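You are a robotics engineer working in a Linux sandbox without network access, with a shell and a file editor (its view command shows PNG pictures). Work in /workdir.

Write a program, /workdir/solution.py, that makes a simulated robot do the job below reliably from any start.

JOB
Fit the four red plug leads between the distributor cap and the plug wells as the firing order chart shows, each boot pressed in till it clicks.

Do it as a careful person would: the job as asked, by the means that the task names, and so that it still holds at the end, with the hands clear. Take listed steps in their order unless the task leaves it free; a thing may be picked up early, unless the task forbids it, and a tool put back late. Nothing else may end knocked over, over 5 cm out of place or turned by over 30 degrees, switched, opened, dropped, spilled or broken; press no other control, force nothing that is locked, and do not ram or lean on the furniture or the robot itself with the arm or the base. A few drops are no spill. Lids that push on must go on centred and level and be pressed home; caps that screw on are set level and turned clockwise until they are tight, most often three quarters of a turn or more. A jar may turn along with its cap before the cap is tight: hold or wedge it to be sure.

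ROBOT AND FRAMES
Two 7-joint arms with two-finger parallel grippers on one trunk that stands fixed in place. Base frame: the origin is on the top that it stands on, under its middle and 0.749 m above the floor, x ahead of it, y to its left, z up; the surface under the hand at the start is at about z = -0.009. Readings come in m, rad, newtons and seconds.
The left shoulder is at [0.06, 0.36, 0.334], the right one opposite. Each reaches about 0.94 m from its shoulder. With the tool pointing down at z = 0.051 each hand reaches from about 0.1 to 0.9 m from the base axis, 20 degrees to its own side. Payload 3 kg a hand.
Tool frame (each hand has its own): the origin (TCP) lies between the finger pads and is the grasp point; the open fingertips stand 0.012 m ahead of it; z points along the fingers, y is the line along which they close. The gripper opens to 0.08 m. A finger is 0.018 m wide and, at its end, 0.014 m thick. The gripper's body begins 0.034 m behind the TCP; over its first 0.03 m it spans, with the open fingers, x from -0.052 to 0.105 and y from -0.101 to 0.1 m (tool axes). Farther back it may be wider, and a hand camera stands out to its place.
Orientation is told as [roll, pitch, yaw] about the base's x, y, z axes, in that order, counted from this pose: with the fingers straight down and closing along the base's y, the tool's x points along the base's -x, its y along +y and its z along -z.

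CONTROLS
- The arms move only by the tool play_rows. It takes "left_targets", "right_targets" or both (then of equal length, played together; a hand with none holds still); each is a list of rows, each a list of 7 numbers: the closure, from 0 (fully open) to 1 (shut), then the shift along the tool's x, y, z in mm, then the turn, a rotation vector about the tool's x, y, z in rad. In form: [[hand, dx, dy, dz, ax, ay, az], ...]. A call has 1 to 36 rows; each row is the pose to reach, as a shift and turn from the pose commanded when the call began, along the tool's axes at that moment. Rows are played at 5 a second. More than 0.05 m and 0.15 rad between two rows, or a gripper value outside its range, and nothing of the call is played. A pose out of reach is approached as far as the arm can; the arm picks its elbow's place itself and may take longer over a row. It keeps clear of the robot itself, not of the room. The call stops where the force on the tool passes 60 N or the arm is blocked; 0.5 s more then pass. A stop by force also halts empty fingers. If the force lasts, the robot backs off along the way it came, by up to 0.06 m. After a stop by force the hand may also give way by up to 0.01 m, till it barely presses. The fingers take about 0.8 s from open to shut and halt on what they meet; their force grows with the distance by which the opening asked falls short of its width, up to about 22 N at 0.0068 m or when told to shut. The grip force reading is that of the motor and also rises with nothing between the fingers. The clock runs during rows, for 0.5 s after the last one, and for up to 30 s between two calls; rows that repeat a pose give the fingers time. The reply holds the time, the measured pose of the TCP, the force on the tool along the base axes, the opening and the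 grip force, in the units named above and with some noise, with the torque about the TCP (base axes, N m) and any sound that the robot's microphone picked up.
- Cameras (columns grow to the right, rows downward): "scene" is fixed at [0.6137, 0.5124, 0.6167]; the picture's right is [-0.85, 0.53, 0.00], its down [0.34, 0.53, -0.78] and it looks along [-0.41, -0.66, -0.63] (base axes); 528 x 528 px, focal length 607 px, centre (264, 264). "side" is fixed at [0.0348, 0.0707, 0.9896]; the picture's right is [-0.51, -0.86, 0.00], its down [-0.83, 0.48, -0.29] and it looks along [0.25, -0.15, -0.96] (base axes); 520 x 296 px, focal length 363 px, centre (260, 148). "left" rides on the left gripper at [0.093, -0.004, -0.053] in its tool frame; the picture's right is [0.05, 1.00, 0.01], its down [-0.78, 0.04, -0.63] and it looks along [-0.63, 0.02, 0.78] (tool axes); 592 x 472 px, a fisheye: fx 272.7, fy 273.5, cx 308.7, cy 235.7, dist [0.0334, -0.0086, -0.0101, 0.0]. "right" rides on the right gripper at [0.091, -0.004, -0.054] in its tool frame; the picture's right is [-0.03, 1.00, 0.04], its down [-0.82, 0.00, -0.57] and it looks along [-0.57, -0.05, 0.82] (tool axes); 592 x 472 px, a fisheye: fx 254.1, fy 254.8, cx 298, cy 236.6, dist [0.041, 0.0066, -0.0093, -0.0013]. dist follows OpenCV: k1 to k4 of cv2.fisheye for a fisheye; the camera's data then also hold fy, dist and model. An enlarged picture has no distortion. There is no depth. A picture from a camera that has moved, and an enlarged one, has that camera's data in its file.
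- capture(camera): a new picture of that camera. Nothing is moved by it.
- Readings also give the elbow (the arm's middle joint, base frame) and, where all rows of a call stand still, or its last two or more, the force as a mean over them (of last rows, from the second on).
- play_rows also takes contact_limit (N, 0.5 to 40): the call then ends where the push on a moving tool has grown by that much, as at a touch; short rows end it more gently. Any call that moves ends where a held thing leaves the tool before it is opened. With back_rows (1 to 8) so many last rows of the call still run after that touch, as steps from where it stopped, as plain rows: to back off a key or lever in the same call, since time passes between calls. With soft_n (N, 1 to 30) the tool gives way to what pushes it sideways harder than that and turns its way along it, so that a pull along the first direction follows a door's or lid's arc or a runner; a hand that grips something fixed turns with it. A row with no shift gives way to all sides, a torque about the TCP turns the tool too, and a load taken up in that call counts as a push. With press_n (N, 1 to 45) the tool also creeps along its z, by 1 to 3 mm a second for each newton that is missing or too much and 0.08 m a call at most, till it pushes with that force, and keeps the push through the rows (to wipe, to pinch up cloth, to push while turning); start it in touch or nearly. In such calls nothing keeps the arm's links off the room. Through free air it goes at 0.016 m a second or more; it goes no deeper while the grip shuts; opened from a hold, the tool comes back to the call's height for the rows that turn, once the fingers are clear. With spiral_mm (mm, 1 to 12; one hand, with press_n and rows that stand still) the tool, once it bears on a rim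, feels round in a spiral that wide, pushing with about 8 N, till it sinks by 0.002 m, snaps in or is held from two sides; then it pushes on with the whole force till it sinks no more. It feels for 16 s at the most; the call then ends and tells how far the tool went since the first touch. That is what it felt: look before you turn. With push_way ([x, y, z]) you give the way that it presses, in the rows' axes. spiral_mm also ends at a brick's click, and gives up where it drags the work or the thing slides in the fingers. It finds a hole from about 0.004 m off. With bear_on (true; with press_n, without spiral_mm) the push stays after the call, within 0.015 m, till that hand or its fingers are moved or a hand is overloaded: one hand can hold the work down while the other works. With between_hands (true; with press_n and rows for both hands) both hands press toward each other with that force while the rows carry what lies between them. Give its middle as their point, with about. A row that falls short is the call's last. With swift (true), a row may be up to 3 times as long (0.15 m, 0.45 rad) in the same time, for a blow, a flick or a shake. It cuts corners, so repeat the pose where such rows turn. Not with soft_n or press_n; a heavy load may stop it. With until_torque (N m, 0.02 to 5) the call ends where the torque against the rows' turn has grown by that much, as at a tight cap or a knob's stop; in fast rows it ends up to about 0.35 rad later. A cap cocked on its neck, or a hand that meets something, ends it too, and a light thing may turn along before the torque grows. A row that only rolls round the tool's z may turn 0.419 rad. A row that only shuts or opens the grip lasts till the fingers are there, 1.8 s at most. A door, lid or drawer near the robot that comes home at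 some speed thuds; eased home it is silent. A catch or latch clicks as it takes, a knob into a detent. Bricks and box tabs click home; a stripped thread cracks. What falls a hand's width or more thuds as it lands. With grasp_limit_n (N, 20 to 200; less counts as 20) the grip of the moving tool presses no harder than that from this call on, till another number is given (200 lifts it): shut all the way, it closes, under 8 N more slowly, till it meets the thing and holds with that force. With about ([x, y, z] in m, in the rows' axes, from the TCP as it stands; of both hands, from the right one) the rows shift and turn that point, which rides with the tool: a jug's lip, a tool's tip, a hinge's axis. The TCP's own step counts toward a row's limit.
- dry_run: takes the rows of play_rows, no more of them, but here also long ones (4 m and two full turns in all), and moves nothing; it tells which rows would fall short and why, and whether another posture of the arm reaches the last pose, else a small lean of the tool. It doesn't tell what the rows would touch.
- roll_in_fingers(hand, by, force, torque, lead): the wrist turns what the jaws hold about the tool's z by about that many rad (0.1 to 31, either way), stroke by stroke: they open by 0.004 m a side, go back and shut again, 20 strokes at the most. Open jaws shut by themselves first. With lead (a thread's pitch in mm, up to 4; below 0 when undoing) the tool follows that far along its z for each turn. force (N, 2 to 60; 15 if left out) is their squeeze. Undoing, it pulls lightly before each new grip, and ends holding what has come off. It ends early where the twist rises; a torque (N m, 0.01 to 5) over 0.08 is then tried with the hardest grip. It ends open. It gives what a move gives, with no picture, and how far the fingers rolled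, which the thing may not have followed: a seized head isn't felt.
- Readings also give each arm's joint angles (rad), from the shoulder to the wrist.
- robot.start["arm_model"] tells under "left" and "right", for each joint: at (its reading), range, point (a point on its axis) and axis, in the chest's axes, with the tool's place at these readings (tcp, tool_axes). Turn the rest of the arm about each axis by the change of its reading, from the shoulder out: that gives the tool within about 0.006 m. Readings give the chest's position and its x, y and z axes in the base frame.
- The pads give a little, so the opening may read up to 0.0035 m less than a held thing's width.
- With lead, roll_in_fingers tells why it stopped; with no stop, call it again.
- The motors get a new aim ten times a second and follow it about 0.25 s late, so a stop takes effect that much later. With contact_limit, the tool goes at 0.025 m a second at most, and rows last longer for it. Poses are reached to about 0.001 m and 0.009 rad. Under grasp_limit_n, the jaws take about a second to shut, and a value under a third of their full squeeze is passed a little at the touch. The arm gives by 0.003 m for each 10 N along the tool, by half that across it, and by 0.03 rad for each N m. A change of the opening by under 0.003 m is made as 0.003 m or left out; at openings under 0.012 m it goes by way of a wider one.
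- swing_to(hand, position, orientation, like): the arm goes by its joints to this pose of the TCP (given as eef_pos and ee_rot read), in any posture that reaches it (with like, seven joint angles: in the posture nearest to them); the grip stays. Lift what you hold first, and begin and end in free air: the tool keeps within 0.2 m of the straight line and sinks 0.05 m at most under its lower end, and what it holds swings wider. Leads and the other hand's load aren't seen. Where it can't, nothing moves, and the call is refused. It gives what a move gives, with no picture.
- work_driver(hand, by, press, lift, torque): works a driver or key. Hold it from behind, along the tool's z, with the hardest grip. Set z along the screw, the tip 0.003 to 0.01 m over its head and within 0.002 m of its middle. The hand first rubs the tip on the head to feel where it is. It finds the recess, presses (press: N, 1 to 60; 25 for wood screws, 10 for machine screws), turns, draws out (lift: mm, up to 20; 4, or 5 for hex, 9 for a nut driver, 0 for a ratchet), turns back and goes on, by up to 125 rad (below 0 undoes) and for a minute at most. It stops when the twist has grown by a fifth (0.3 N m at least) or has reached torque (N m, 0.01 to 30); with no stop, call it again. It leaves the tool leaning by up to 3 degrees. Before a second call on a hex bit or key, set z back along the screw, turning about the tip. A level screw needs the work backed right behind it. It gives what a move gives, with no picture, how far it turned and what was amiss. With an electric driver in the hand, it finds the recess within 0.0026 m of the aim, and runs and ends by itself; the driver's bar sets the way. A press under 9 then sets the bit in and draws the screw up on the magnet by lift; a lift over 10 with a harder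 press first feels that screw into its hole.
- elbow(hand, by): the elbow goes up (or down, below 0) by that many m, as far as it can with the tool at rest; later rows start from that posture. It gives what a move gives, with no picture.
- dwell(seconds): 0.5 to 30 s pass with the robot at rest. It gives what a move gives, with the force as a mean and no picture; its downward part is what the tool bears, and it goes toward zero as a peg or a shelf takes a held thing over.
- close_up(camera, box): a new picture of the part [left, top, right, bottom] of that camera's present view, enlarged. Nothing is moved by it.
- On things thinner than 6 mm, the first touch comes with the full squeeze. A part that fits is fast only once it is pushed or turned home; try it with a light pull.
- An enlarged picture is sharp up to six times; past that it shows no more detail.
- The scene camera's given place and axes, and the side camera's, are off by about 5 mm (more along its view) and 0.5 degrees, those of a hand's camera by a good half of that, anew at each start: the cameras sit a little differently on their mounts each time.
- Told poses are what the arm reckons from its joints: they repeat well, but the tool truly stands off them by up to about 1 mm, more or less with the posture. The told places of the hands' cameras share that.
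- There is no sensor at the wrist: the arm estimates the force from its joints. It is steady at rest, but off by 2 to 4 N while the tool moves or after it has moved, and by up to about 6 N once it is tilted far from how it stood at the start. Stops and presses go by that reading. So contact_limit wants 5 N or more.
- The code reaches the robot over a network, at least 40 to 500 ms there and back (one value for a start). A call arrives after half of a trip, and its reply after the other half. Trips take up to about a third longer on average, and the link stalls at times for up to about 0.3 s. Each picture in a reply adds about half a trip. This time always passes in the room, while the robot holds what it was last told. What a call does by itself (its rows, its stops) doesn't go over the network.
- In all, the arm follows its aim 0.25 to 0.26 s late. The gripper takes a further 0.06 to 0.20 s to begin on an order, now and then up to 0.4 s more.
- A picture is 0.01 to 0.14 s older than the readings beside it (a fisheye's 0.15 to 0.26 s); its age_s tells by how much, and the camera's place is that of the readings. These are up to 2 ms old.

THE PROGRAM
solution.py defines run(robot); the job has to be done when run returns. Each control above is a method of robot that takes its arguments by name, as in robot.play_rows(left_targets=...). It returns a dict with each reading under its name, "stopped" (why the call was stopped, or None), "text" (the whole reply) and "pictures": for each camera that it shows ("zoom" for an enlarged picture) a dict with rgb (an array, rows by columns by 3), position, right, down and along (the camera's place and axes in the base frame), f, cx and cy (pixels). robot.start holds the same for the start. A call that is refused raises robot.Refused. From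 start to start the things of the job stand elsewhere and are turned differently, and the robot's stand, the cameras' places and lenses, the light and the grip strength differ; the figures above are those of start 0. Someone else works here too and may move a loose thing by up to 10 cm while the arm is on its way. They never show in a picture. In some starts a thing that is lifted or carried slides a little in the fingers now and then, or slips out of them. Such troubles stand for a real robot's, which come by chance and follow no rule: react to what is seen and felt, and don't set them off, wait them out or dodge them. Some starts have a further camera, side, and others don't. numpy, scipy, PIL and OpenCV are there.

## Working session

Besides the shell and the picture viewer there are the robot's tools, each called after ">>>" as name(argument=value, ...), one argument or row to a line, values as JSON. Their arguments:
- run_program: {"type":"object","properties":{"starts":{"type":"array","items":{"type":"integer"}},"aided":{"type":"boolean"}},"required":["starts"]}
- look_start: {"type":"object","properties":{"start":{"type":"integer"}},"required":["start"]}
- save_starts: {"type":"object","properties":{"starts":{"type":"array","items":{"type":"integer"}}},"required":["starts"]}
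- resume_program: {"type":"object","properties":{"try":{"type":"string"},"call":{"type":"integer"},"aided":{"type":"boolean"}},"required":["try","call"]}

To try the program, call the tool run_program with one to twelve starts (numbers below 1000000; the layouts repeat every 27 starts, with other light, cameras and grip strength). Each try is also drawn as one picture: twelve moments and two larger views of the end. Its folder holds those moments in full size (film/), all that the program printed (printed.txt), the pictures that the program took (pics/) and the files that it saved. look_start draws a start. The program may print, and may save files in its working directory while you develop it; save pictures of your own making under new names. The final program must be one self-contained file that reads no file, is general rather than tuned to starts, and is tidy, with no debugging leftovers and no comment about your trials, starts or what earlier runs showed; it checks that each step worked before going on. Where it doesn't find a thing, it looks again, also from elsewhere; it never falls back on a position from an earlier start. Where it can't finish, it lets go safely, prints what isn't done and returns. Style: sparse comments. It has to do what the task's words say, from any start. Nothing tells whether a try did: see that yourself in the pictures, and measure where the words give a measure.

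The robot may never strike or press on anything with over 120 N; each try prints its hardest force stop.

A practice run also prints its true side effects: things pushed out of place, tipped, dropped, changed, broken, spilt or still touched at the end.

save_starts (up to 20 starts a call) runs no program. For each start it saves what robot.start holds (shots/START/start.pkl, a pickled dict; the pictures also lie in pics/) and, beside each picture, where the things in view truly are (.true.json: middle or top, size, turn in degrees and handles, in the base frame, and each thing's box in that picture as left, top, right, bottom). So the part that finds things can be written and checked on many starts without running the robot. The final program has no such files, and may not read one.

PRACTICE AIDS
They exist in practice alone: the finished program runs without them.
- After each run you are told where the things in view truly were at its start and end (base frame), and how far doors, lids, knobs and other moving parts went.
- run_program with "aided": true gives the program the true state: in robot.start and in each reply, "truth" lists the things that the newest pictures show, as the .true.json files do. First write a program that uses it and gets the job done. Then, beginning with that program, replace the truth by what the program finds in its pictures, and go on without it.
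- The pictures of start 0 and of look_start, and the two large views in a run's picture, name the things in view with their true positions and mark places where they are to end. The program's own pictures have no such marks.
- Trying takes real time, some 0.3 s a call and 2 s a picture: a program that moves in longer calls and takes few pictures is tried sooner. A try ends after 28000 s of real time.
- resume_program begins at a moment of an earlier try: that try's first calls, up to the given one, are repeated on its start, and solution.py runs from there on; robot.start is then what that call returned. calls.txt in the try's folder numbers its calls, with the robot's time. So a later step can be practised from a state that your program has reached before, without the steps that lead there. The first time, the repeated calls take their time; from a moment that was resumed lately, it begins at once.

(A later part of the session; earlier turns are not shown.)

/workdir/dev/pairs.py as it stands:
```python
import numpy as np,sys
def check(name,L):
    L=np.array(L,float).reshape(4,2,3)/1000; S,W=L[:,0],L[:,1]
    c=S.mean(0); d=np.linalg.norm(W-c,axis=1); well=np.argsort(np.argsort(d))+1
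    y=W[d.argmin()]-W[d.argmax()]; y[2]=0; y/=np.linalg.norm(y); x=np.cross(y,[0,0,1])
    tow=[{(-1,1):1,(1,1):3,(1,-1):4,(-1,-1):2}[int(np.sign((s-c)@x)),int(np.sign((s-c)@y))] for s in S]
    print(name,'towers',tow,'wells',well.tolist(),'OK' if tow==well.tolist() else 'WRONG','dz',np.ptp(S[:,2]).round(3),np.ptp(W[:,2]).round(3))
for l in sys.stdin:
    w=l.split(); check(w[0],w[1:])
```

>>> run_program(
  starts=[540001,540003,540004,540005,540006],
  aided=false,
)

```text
start 540001: the program ran to its end; ended at 1201 s after 602 calls; force stops 0; side effects: none; picture: runs/041_start540001/film.png
truly, at the start (base frame, m): plug lead middle [0.168, 0.145, 0.001]; short lead boot middle [0.19, 0.361, 0.004], turned -6.0 degrees; long lead boot middle [0.143, -0.084, 0.006], turned -6.0 degrees; plug lead middle [0.27, 0.138, 0.004]; short lead boot middle [0.334, 0.346, 0.004], turned -19.0 degrees; long lead boot middle [0.204, -0.082, 0.006], turned -27.0 degrees; plug lead middle [0.25, 0.027, 0.001]; short lead boot middle [0.22, 0.242, 0.004], turned 7.0 degrees; long lead boot middle [0.287, -0.199, 0.006], turned 9.0 degrees; plug lead middle [0.329, -0.003, 0.001]; short lead boot middle [0.337, 0.214, 0.004], turned -2.0 degrees; long lead boot middle [0.318, -0.233, 0.006], turned -2.0 degrees; firing order chart middle [0.624, 0.2, 0.134], turned -75.0 degrees; shimmed tappet middle [0.433, -0.29, 0.009], turned -40.0 degrees; shimmed tappet middle [0.496, -0.342, 0.009], turned -124.0 degrees; shimmed tappet middle [0.378, -0.315, 0.009], turned -133.0 degrees
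truly, at the end (base frame, m): plug lead middle [0.417, 0.121, 0.192]; short lead boot middle [0.402, 0.189, 0.085], turned 61.0 degrees; long lead boot middle [0.426, 0.062, 0.062], turned 74.0 degrees; plug lead middle [0.441, 0.074, 0.182]; short lead boot middle [0.443, 0.189, 0.085], turned 60.0 degrees; long lead boot middle [0.428, -0.034, 0.062], turned 97.0 degrees; plug lead middle [0.437, 0.027, 0.181]; short lead boot middle [0.444, 0.148, 0.085], turned 52.0 degrees; long lead boot middle [0.43, -0.083, 0.062], turned 144.0 degrees; plug lead middle [0.412, 0.077, 0.191]; short lead boot middle [0.403, 0.147, 0.085], turned 53.0 degrees; long lead boot middle [0.427, 0.014, 0.062], turned 73.0 degrees; camshaft middle [0.409, -0.429, 0.036], turned -178.0 degrees
All four leads are fitted.

start 540003: the program ran to its end; ended at 1556 s after 770 calls; force stops 0; side effects: none; picture: runs/041_start540003/film.png
truly, at the start (base frame, m): plug lead middle [0.162, -0.103, 0.003]; short lead boot middle [0.137, 0.115, 0.005], turned 6.0 degrees; long lead boot middle [0.187, -0.335, 0.008], turned 6.0 degrees; plug lead middle [0.239, 0.092, 0.005]; short lead boot middle [0.247, 0.311, 0.005], turned 0.0 degrees; long lead boot middle [0.194, -0.136, 0.008], turned -28.0 degrees; plug lead middle [0.237, -0.062, 0.003]; short lead boot middle [0.189, 0.152, 0.005], turned 13.0 degrees; long lead boot middle [0.287, -0.289, 0.008], turned 12.0 degrees; plug lead middle [0.31, -0.086, 0.003]; short lead boot middle [0.268, 0.13, 0.005], turned 11.0 degrees; long lead boot middle [0.353, -0.315, 0.008], turned 11.0 degrees; firing order chart middle [0.616, 0.0, 0.134], turned -83.0 degrees; shimmed tappet middle [0.515, -0.326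, 0.01], turned -67.0 degrees; shimmed tappet middle [0.474, -0.372, 0.01], turned -93.0 degrees; camshaft middle [0.486, -0.475, 0.036], turned -165.0 degrees
truly, at the end (base frame, m): plug lead middle [0.368, 0.068, 0.201]; short lead boot middle [0.336, 0.136, 0.094], turned 65.0 degrees; long lead boot middle [0.393, 0.008, 0.068], turned 83.0 degrees; plug lead middle [0.401, 0.028, 0.191]; short lead boot middle [0.38, 0.147, 0.094], turned 85.0 degrees; long lead boot middle [0.419, -0.094, 0.068], turned -74.0 degrees; plug lead middle [0.41, -0.026, 0.187]; short lead boot middle [0.391, 0.103, 0.094], turned 58.0 degrees; long lead boot middle [0.432, -0.145, 0.068], turned 157.0 degrees; plug lead middle [0.372, 0.018, 0.2]; short lead boot middle [0.347, 0.092, 0.094], turned 60.0 degrees; long lead boot middle [0.406, -0.043, 0.068], turned 36.0 degrees
Looking again: the fingers did not close on the lead.
All four leads are fitted.

start 540004: the program ran to its end; ended at 1331 s after 642 calls; force stops 0; side effects: none; picture: runs/041_start540004/film.png
truly, at the start (base frame, m): plug lead middle [0.155, 0.024, -0.002]; short lead boot middle [0.128, 0.242, 0.001], turned 7.0 degrees; long lead boot middle [0.182, -0.208, 0.003], turned 7.0 degrees; plug lead middle [0.198, 0.142, -0.002]; short lead boot middle [0.167, 0.359, 0.001], turned 8.0 degrees; long lead boot middle [0.231, -0.09, 0.003], turned 8.0 degrees; plug lead middle [0.252, 0.015, -0.002]; short lead boot middle [0.234, 0.234, 0.001], turned 5.0 degrees; long lead boot middle [0.27, -0.218, 0.003], turned 5.0 degrees; plug lead middle [0.305, 0.031, -0.002]; short lead boot middle [0.293, 0.251, 0.001], turned 3.0 degrees; long lead boot middle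 [0.317, -0.203, 0.003], turned 3.0 degrees; firing order chart middle [0.611, -0.007, 0.119], turned -81.0 degrees; shimmed tappet middle [0.42, -0.33, 0.007], turned -67.0 degrees; shimmed tappet middle [0.485, -0.396, 0.007], turned -53.0 degrees; camshaft middle [0.389, -0.475, 0.03], turned -177.0 degrees
truly, at the end (base frame, m): plug lead middle [0.391, 0.083, 0.199]; short lead boot middle [0.369, 0.156, 0.091], turned 48.0 degrees; long lead boot middle [0.398, 0.016, 0.065], turned 172.0 degrees; plug lead middle [0.389, 0.034, 0.198]; short lead boot middle [0.371, 0.11, 0.091], turned 53.0 degrees; long lead boot middle [0.4, -0.038, 0.065], turned 172.0 degrees; plug lead middle [0.413, -0.021, 0.184]; short lead boot middle [0.417, 0.111, 0.091], turned 52.0 degrees; long lead boot middle [0.405, -0.144, 0.065], turned 160.0 degrees; plug lead middle [0.417, 0.029, 0.187]; short lead boot middle [0.415, 0.157, 0.091], turned -48.0 degrees; long lead boot middle [0.403, -0.091, 0.065], turned -168.0 degrees; camshaft middle [0.389, -0.475, 0.03], turned -177.0 degrees
All four leads are fitted.

start 540005: the program ran to its end; ended at 1057 s after 543 calls; force stops 0; side effects: none; picture: runs/041_start540005/film.png
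truly, at the start (base frame, m): plug lead middle [0.168, 0.008, 0.003]; short lead boot middle [0.119, 0.22, 0.005], turned 13.0 degrees; long lead boot middle [0.218, -0.217, 0.007], turned 13.0 degrees; plug lead middle [0.239, -0.018, 0.003]; short lead boot middle [0.187, 0.193, 0.005], turned 14.0 degrees; long lead boot middle [0.294, -0.243, 0.007], turned 14.0 degrees; plug lead middle [0.291, -0.039, 0.003]; short lead boot middle [0.238, 0.173, 0.005], turned 14.0 degrees; long lead boot middle [0.346, -0.263, 0.007], turned 14.0 degrees; plug lead middle [0.322, 0.074, 0.003]; short lead boot middle [0.275, 0.287, 0.005], turned 12.0 degrees; long lead boot middle [0.369, -0.152, 0.007], turned 12.0 degrees; firing order chart middle [0.64, -0.04, 0.136], turned -83.0 degrees; shimmed tappet middle [0.435, -0.36, 0.011], turned -85.0 degrees; shimmed tappet middle [0.477, -0.413, 0.011], turned -100.0 degrees; shimmed tappet middle [0.592, -0.384, 0.011], turned -87.0 degrees
truly, at the end (base frame, m): plug lead middle [0.408, 0.01, 0.194]; short lead boot middle [0.381, 0.077, 0.088], turned 60.0 degrees; long lead boot middle [0.434, -0.05, 0.064], turned 92.0 degrees; plug lead middle [0.44, -0.031, 0.183]; short lead boot middle [0.422, 0.087, 0.088], turned 53.0 degrees; long lead boot middle [0.458, -0.146, 0.064], turned 102.0 degrees; plug lead middle [0.402, 0.052, 0.194]; short lead boot middle [0.37, 0.118, 0.088], turned 57.0 degrees; long lead boot middle [0.422, -0.003, 0.064], turned 127.0 degrees; plug lead middle [0.436, 0.013, 0.186]; short lead boot middle [0.412, 0.128, 0.088], turned -32.0 degrees; long lead boot middle [0.446, -0.098, 0.064], turned -108.0 degrees
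All four leads are fitted.

start 540006: the program ran to its end; ended at 1371 s after 606 calls; force stops 0; side effects: none; picture: runs/041_start540006/film.png
truly, at the start (base frame, m): plug lead middle [0.223, -0.161, -0.005]; short lead boot middle [0.145, 0.044, -0.002], turned 21.0 degrees; long lead boot middle [0.305, -0.379, 0.0], turned 21.0 degrees; plug lead middle [0.245, -0.043, -0.005]; short lead boot middle [0.191, 0.169, -0.002], turned 14.0 degrees; long lead boot middle [0.302, -0.269, 0.0], turned 14.0 degrees; plug lead middle [0.256, 0.056, -0.005]; short lead boot middle [0.188, 0.264, -0.002], turned 18.0 degrees; long lead boot middle [0.328, -0.166, 0.0], turned 18.0 degrees; plug lead middle [0.352, -0.074, -0.005]; short lead boot middle [0.278, 0.133, -0.002], turned 19.0 degrees; long lead boot middle [0.429, -0.294, 0.0], turned 19.0 degrees; firing order chart middle [0.654, -0.016, 0.126], turned -73.0 degrees; shimmed tappet middle [0.573, -0.328, 0.003], turned -25.0 degrees; shimmed tappet middle [0.437, -0.407, 0.003], turned -88.0 degrees; shimmed tappet middle [0.498, -0.425, 0.003], turned -81.0 degrees
truly, at the end (base frame, m): plug lead middle [0.413, 0.045, 0.194]; short lead boot middle [0.38, 0.115, 0.085], turned -31.0 degrees; long lead boot middle [0.432, -0.014, 0.06], turned 166.0 degrees; plug lead middle [0.452, -0.041, 0.18]; short lead boot middle [0.434, 0.08, 0.085], turned 23.0 degrees; long lead boot middle [0.466, -0.167, 0.06], turned 131.0 degrees; plug lead middle [0.445, -0.005, 0.178]; short lead boot middle [0.424, 0.124, 0.085], turned 52.0 degrees; long lead boot middle [0.454, -0.116, 0.06], turned 137.0 degrees; plug lead middle [0.418, -0.002, 0.193]; short lead boot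 middle [0.39, 0.071, 0.085], turned 57.0 degrees; long lead boot middle [0.443, -0.065, 0.06], turned 114.0 degrees
All four leads are fitted.
```

```bash
cd /workdir && python3 dev/pairs.py <<'E'
540001 402 189 85 426 62 62 443 189 85 428 -34 62 444 148 85 430 -83 62 403 147 85 427 14 62
540003 336 136 94 393 8 68 380 147 94 419 -94 68 391 103 94 432 -145 68 347 92 94 406 -43 68
540004 369 156 91 398 16 65 371 110 91 400 -38 65 417 111 91 405 -144 65 415 157 91 403 -91 65
540005 381 77 88 434 -50 64 422 87 88 458 -146 64 370 118 88 422 -3 64 412 128 88 446 -98 64
540006 380 115 85 432 -14 60 434 80 85 466 -167 60 424 124 85 454 -116 60 390 71 85 443 -65 60
E
```

```text
540001 towers [1, 3, 4, 2] wells [1, 3, 4, 2] OK dz 0.0 0.0
540003 towers [1, 3, 4, 2] wells [1, 3, 4, 2] OK dz 0.0 0.0
540004 towers [1, 2, 4, 3] wells [1, 2, 4, 3] OK dz 0.0 0.0
540005 towers [2, 4, 1, 3] wells [2, 4, 1, 3] OK dz 0.0 0.0
540006 towers [1, 4, 3, 2] wells [1, 4, 3, 2] OK dz 0.0 0.0
```

>>> run_program(
  starts=[540007,540008,540009,540010,540012],
  aided=false,
)

```text
start 540007: the program ran to its end; ended at 1437 s after 716 calls; force stops 0; side effects: none; picture: runs/042_start540007/film.png
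truly, at the start (base frame, m): plug lead middle [0.151, -0.048, 0.002]; short lead boot middle [0.142, 0.17, 0.004], turned 2.0 degrees; long lead boot middle [0.16, -0.278, 0.006], turned 2.0 degrees; plug lead middle [0.202, 0.005, 0.002]; short lead boot middle [0.2, 0.222, 0.004], turned 0.0 degrees; long lead boot middle [0.203, -0.226, 0.006], turned 0.0 degrees; plug lead middle [0.244, -0.003, 0.002]; short lead boot middle [0.242, 0.214, 0.004], turned 0.0 degrees; long lead boot middle [0.245, -0.234, 0.006], turned 0.0 degrees; plug lead middle [0.299, 0.068, 0.002]; short lead boot middle [0.285, 0.285, 0.004], turned 3.0 degrees; long lead boot middle [0.311, -0.162, 0.006], turned 3.0 degrees; firing order chart middle [0.565, -0.09, 0.133], turned -88.0 degrees; shimmed tappet middle [0.428, -0.357, 0.01], turned -82.0 degrees; shimmed tappet middle [0.37, -0.373, 0.01], turned -145.0 degrees; shimmed tappet middle [0.298, -0.349, 0.01], turned -129.0 degrees
truly, at the end (base frame, m): plug lead middle [0.367, 0.014, 0.193]; short lead boot middle [0.358, 0.087, 0.086], turned 50.0 degrees; long lead boot middle [0.38, -0.048, 0.063], turned 55.0 degrees; plug lead middle [0.373, 0.063, 0.193]; short lead boot middle [0.358, 0.13, 0.086], turned -47.0 degrees; long lead boot middle [0.379, 0.001, 0.063], turned -123.0 degrees; plug lead middle [0.39, -0.034, 0.182]; short lead boot middle [0.4, 0.087, 0.086], turned 51.0 degrees; long lead boot middle [0.38, -0.145, 0.063], turned 139.0 degrees; plug lead middle [0.396, 0.014, 0.184]; short lead boot middle [0.4, 0.129, 0.086], turned -47.0 degrees; long lead boot middle [0.38, -0.096, 0.063], turned -59.0 degrees; camshaft middle [0.351, -0.489, 0.036], turned -180.0 degrees
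Looking again: the lead was lost while lifting it.
Looking again: the lead was lost while lifting it.
Looking again: a pose was out of reach.
All four leads are fitted.

start 540008: the program ran to its end; ended at 1386 s after 623 calls; force stops 0; side effects: none; picture: runs/042_start540008/film.png
truly, at the start (base frame, m): plug lead middle [0.185, 0.114, 0.003]; short lead boot middle [0.202, 0.333, 0.006], turned -4.0 degrees; long lead boot middle [0.167, -0.118, 0.008], turned -4.0 degrees; plug lead middle [0.235, 0.026, 0.003]; short lead boot middle [0.209, 0.243, 0.006], turned 7.0 degrees; long lead boot middle [0.263, -0.206, 0.008], turned 7.0 degrees; plug lead middle [0.296, 0.025, 0.003]; short lead boot middle [0.27, 0.242, 0.006], turned 7.0 degrees; long lead boot middle [0.323, -0.206, 0.008], turned 7.0 degrees; plug lead middle [0.352, 0.061, 0.003]; short lead boot middle [0.327, 0.279, 0.006], turned 7.0 degrees; long lead boot middle [0.379, -0.17, 0.008], turned 7.0 degrees; firing order chart middle [0.62, 0.154, 0.14], turned -77.0 degrees; shimmed tappet middle [0.531, -0.284, 0.011], turned -77.0 degrees; shimmed tappet middle [0.497, -0.367, 0.011], turned -23.0 degrees; camshaft middle [0.459, -0.446, 0.039], turned -173.0 degrees
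truly, at the end (base frame, m): plug lead middle [0.413, 0.058, 0.2]; short lead boot middle [0.398, 0.133, 0.093], turned -168.0 degrees; long lead boot middle [0.437, -0.008, 0.068], turned 60.0 degrees; plug lead middle [0.415, 0.109, 0.2]; short lead boot middle [0.393, 0.178, 0.093], turned 65.0 degrees; long lead boot middle [0.431, 0.044, 0.068], turned 119.0 degrees; plug lead middle [0.445, 0.009, 0.187]; short lead boot middle [0.442, 0.138, 0.093], turned 56.0 degrees; long lead boot middle [0.449, -0.111, 0.068], turned 166.0 degrees; plug lead middle [0.448, 0.058, 0.189]; short lead boot middle [0.437, 0.183, 0.093], turned 51.0 degrees; long lead boot middle [0.443, -0.059, 0.068], turned 130.0 degrees; camshaft middle [0.459, -0.446, 0.039], turned -173.0 degrees
All four leads are fitted.

start 540009: the program ran to its end; ended at 1216 s after 685 calls; force stops 1, the hardest at 60 N; side effects: none; picture: runs/042_start540009/film.png
truly, at the start (base frame, m): plug lead middle [0.177, 0.082, -0.004]; short lead boot middle [0.168, 0.301, -0.002], turned 2.0 degrees; long lead boot middle [0.187, -0.15, 0.001], turned 2.0 degrees; plug lead middle [0.218, 0.105, -0.002]; short lead boot middle [0.216, 0.324, -0.002], turned -2.0 degrees; long lead boot middle [0.226, -0.127, 0.001], turned -176.0 degrees; plug lead middle [0.259, -0.014, -0.004]; short lead boot middle [0.278, 0.205, -0.002], turned -5.0 degrees; long lead boot middle [0.239, -0.245, 0.001], turned -4.0 degrees; plug lead middle [0.334, 0.091, -0.004]; short lead boot middle [0.333, 0.31, -0.002], turned 0.0 degrees; long lead boot middle [0.334, -0.142, 0.001], turned 0.0 degrees; firing order chart middle [0.633, -0.002, 0.123], turned -91.0 degrees;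 shimmed tappet middle [0.536, -0.324, 0.003], turned -108.0 degrees; shimmed tappet middle [0.495, -0.37, 0.003], turned -56.0 degrees; shimmed tappet middle [0.379, -0.336, 0.003], turned -51.0 degrees
truly, at the end (base frame, m): plug lead middle [0.413, 0.036, 0.193]; short lead boot middle [0.4, 0.107, 0.085], turned -130.0 degrees; long lead boot middle [0.434, -0.033, 0.06], turned -99.0 degrees; plug lead middle [0.411, 0.082, 0.195]; short lead boot middle [0.397, 0.151, 0.085], turned 146.0 degrees; long lead boot middle [0.429, 0.018, 0.06], turned -37.0 degrees; plug lead middle [0.444, -0.017, 0.18]; short lead boot middle [0.444, 0.11, 0.085], turned 55.0 degrees; long lead boot middle [0.442, -0.135, 0.06], turned 147.0 degrees; plug lead middle [0.447, 0.031, 0.183]; short lead boot middle [0.441, 0.154, 0.086], turned -42.0 degrees; long lead boot middle [0.438, -0.084, 0.06], turned -162.0 degrees; camshaft middle [0.438, -0.473, 0.028], turned -175.0 degrees
Looking again: the fingers did not close on the lead.
All four leads are fitted.

start 540010: the program ran to its end; ended at 1296 s after 625 calls; force stops 0; side effects: none; picture: runs/042_start540010/film.png
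truly, at the start (base frame, m): plug lead middle [0.178, 0.276, -0.001]; short lead boot middle [0.18, 0.493, 0.002], turned -1.0 degrees; long lead boot middle [0.175, 0.045, 0.004], turned -1.0 degrees; plug lead middle [0.247, 0.254, -0.001]; short lead boot middle [0.27, 0.47, 0.002], turned -6.0 degrees; long lead boot middle [0.221, 0.025, 0.004], turned -6.0 degrees; plug lead middle [0.29, 0.085, 0.001]; short lead boot middle [0.288, 0.3, 0.003], turned 174.0 degrees; long lead boot middle [0.362, -0.128, 0.004], turned 27.0 degrees; plug lead middle [0.338, 0.265, 0.0]; short lead boot middle [0.369, 0.48, 0.002], turned -7.0 degrees; long lead boot middle [0.303, 0.037, 0.004], turned -9.0 degrees; firing order chart middle [0.626, 0.11, 0.137], turned -96.0 degrees; shimmed tappet middle [0.433, -0.124, 0.007], turned -42.0 degrees; shimmed tappet middle [0.353, -0.168, 0.007], turned -100.0 degrees; shimmed tappet middle [0.268, -0.098, 0.007], turned -44.0 degrees
truly, at the end (base frame, m): plug lead middle [0.419, 0.292, 0.192]; short lead boot middle [0.416, 0.36, 0.084], turned -53.0 degrees; long lead boot middle [0.423, 0.23, 0.06], turned -160.0 degrees; plug lead middle [0.421, 0.247, 0.191]; short lead boot middle [0.412, 0.318, 0.084], turned -53.0 degrees; long lead boot middle [0.418, 0.181, 0.061], turned -158.0 degrees; plug lead middle [0.436, 0.245, 0.184]; short lead boot middle [0.458, 0.355, 0.085], turned 172.0 degrees; long lead boot middle [0.412, 0.133, 0.06], turned -59.0 degrees; plug lead middle [0.436, 0.195, 0.182]; short lead boot middle [0.453, 0.313, 0.084], turned -27.0 degrees; long lead boot middle [0.407, 0.084, 0.06], turned -155.0 degrees; cam bearing cap middle [0.279, -0.675, 0.004], turned -92.0 degrees; cylinder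 head leaflet middle [0.592, -0.508, 0.127], turned -96.0 degrees
All four leads are fitted.

start 540012: the program ran to its end; ended at 1203 s after 566 calls; force stops 0; side effects: none; picture: runs/042_start540012/film.png
truly, at the start (base frame, m): plug lead middle [0.22, 0.092, -0.002]; short lead boot middle [0.29, 0.301, 0.002], turned -19.0 degrees; long lead boot middle [0.141, -0.13, 0.004], turned -20.0 degrees; plug lead middle [0.257, -0.003, -0.002]; short lead boot middle [0.273, 0.217, 0.002], turned -2.0 degrees; long lead boot middle [0.235, -0.238, 0.004], turned -6.0 degrees; plug lead middle [0.304, -0.015, -0.002]; short lead boot middle [0.327, 0.204, 0.002], turned -6.0 degrees; long lead boot middle [0.279, -0.249, 0.004], turned -6.0 degrees; plug lead middle [0.361, -0.036, -0.002]; short lead boot middle [0.389, 0.183, 0.002], turned -7.0 degrees; long lead boot middle [0.331, -0.27, 0.004], turned -7.0 degrees; shimmed tappet middle [0.425, -0.383, 0.007], turned -69.0 degrees; shimmed tappet middle [0.35, -0.375, 0.007], turned -125.0 degrees; firing order chart middle [0.671, -0.111, 0.116], turned -97.0 degrees; camshaft middle [0.359, -0.511, 0.034], turned 174.0 degrees
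truly, at the end (base frame, m): plug lead middle [0.448, -0.065, 0.187]; short lead boot middle [0.474, 0.069, 0.094], turned 44.0 degrees; long lead boot middle [0.422, -0.191, 0.068], turned 99.0 degrees; plug lead middle [0.441, 0.044, 0.203]; short lead boot middle [0.431, 0.122, 0.094], turned -41.0 degrees; long lead boot middle [0.44, -0.026, 0.068], turned -175.0 degrees; plug lead middle [0.459, -0.017, 0.188]; short lead boot middle [0.479, 0.116, 0.094], turned -29.0 degrees; long lead boot middle [0.428, -0.136, 0.068], turned 165.0 degrees; plug lead middle [0.429, -0.009, 0.202]; short lead boot middle [0.426, 0.074, 0.094], turned 151.0 degrees; long lead boot middle [0.434, -0.081, 0.068], turned 59.0 degrees; camshaft middle [0.359, -0.511, 0.034], turned 174.0 degrees
All four leads are fitted.
```

```bash
cd /workdir && python3 dev/pairs.py <<'E'
540007 358 87 86 380 -48 63 358 130 86 379 1 63 400 87 86 380 -145 63 400 129 86 380 -96 63
540008 398 133 93 437 -8 68 393 178 93 431 44 68 442 138 93 449 -111 68 437 183 93 443 -59 68
540009 400 107 85 434 -33 60 397 151 85 429 18 60 444 110 85 442 -135 60 441 154 86 438 -84 60
540010 416 360 84 423 230 60 412 318 84 418 181 61 458 355 85 412 133 60 453 313 84 407 84 60
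540012 474 69 94 422 -191 68 431 122 94 440 -26 68 479 116 94 428 -136 68 426 74 94 434 -81 68
E
md5sum solution.py dev/final_v1.py runs/042_start540012/solution.py
cat runs/0{38,39,40,41,42}_*/printed.txt | sort | uniq -c | sort -rn | head -12
echo "tries with a retry: $(grep -l 'Looking again' runs/0{38,39,40,41,42}_*/printed.txt | wc -l)"
python3 - <<'E'
import glob,cv2,numpy as np
cells=[]
for d in sorted(glob.glob('/workdir/runs/04[012]_*')):
    z=sorted(glob.glob(d+'/pics/*_zoom.png'),key=lambda f:int(f.split('/')[-1].split('_')[0]))
    a=cv2.resize(cv2.imread(z[12]),(300,300),interpolation=cv2.INTER_AREA)
    b=cv2.resize(cv2.imread(z[-1]),(300,300),interpolation=cv2.INTER_AREA)
    cv2.putText(b,d.split('start')[1],(5,25),0,.8,(0,255,255),2)
    cells.append(np.hstack([a,b]))
cv2.imwrite('/workdir/dev/v.png',np.vstack([np.hstack(cells[i:i+3]) for i in range(0,15,3)]))
E
```

```text
540007 towers [2, 1, 4, 3] wells [2, 1, 4, 3] OK dz 0.0 0.0
540008 towers [2, 1, 4, 3] wells [2, 1, 4, 3] OK dz 0.0 0.0
540009 towers [2, 1, 4, 3] wells [2, 1, 4, 3] OK dz 0.001 0.0
540010 towers [1, 2, 3, 4] wells [1, 2, 3, 4] OK dz 0.001 0.001
540012 towers [4, 1, 3, 2] wells [4, 1, 3, 2] OK dz 0.0 0.0
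c3fff280c519a980ad4ea53398a1b70d  solution.py
c3fff280c519a980ad4ea53398a1b70d  dev/final_v1.py
c3fff280c519a980ad4ea53398a1b70d  runs/042_start540012/solution.py
     27 All four leads are fitted.
      7 Looking again: the fingers did not close on the lead.
      3 Looking again: the hand did not get down to the lead.
      3 Looking again: a pose was out of reach.
      2 Looking again: the lead was lost while lifting it.
      1 Looking again: the next lead was not made out.
      1 Looking again: no free way to the lead.
      1 Looking again: a move was stopped (right hand): the held thing left the tool.
tries with a retry: 12
```

View /workdir/dev/v.png

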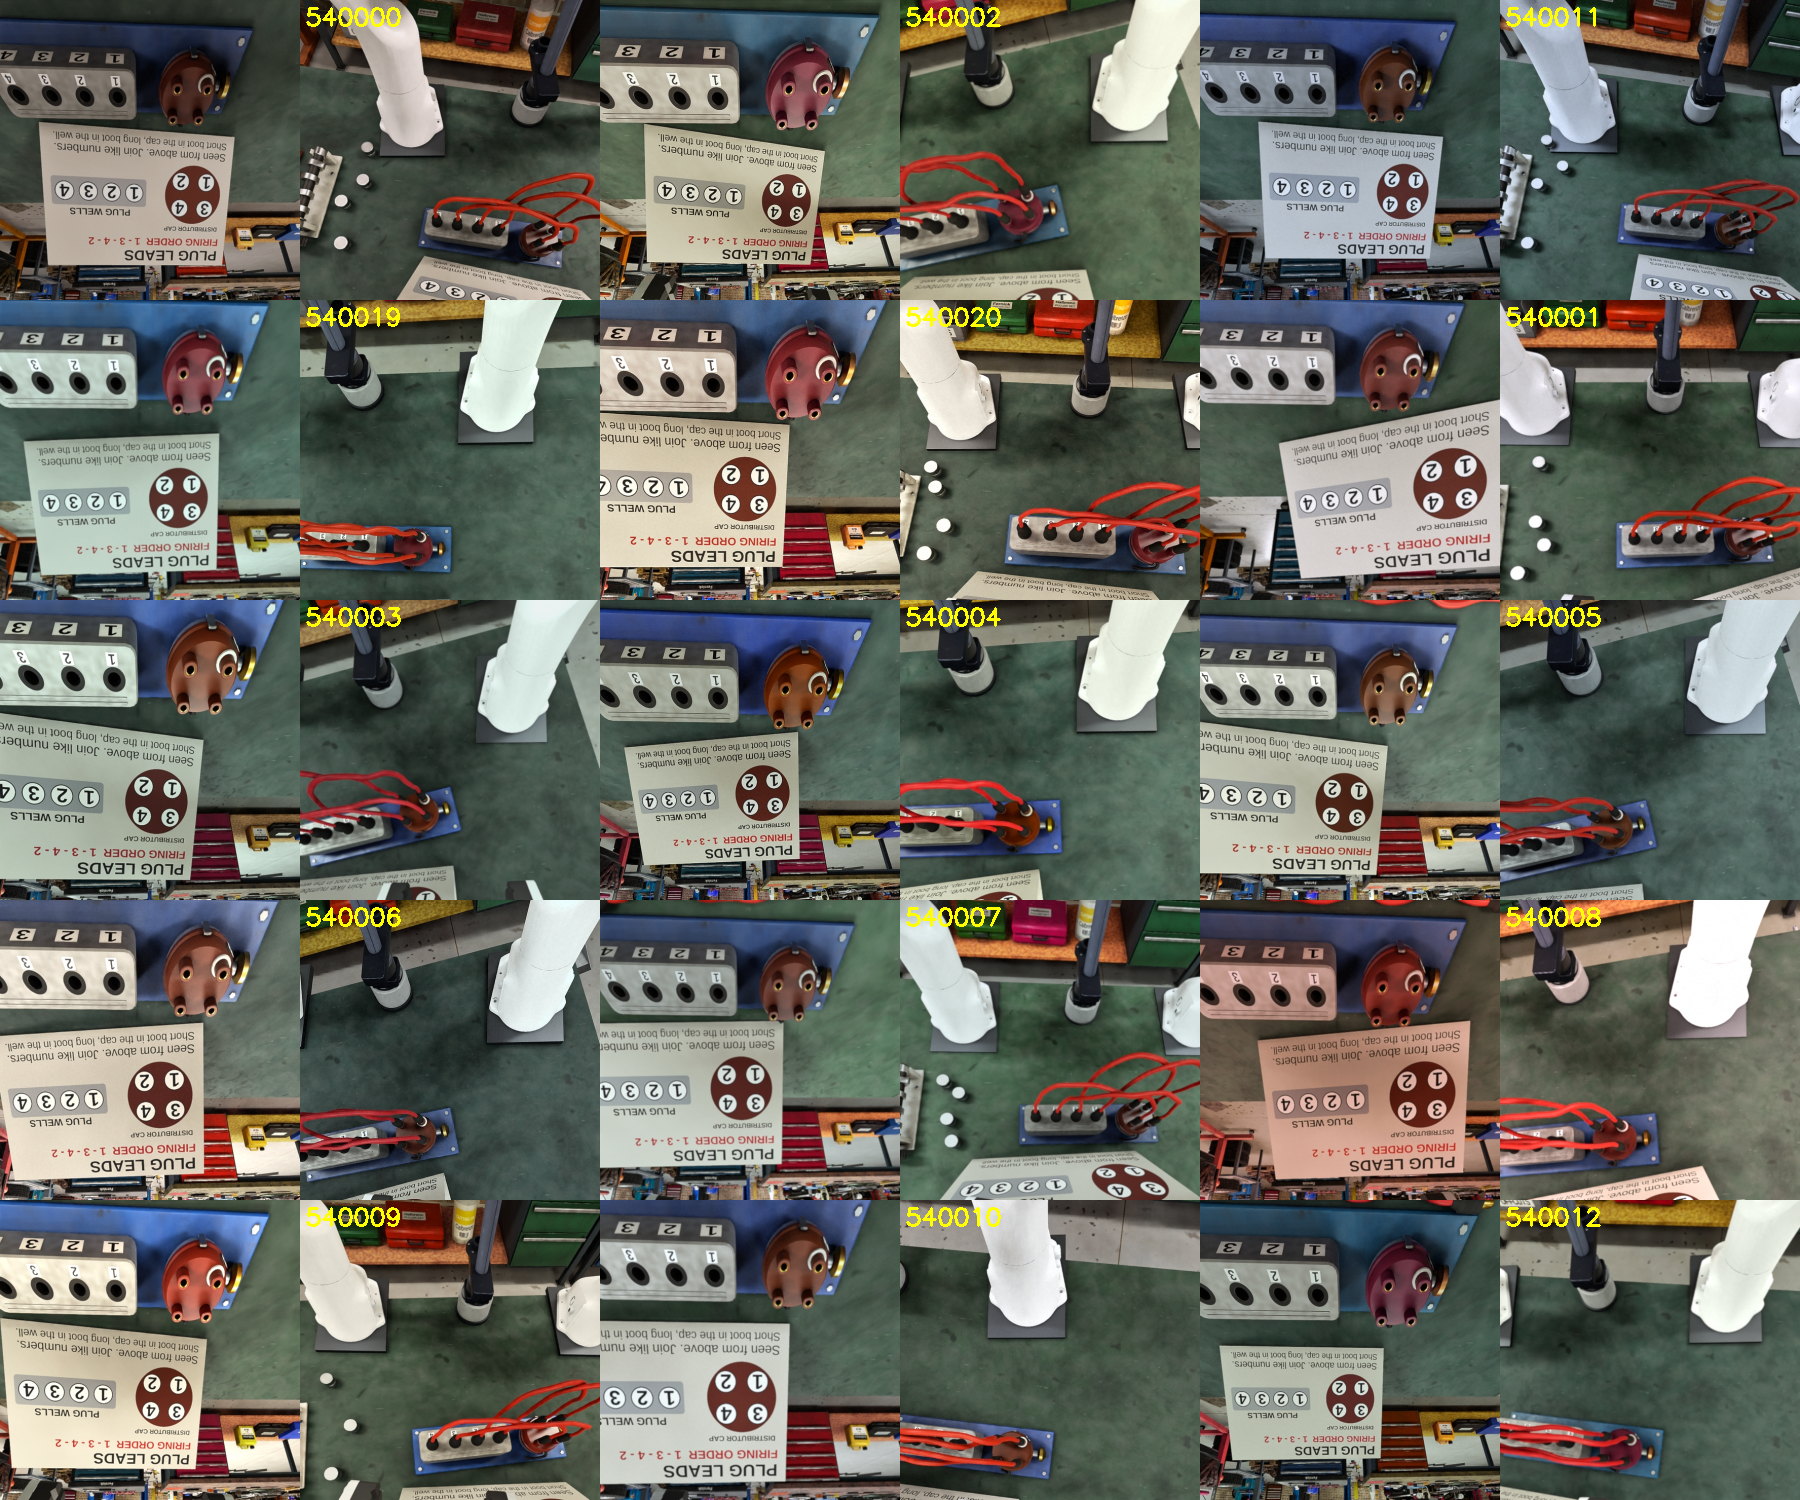

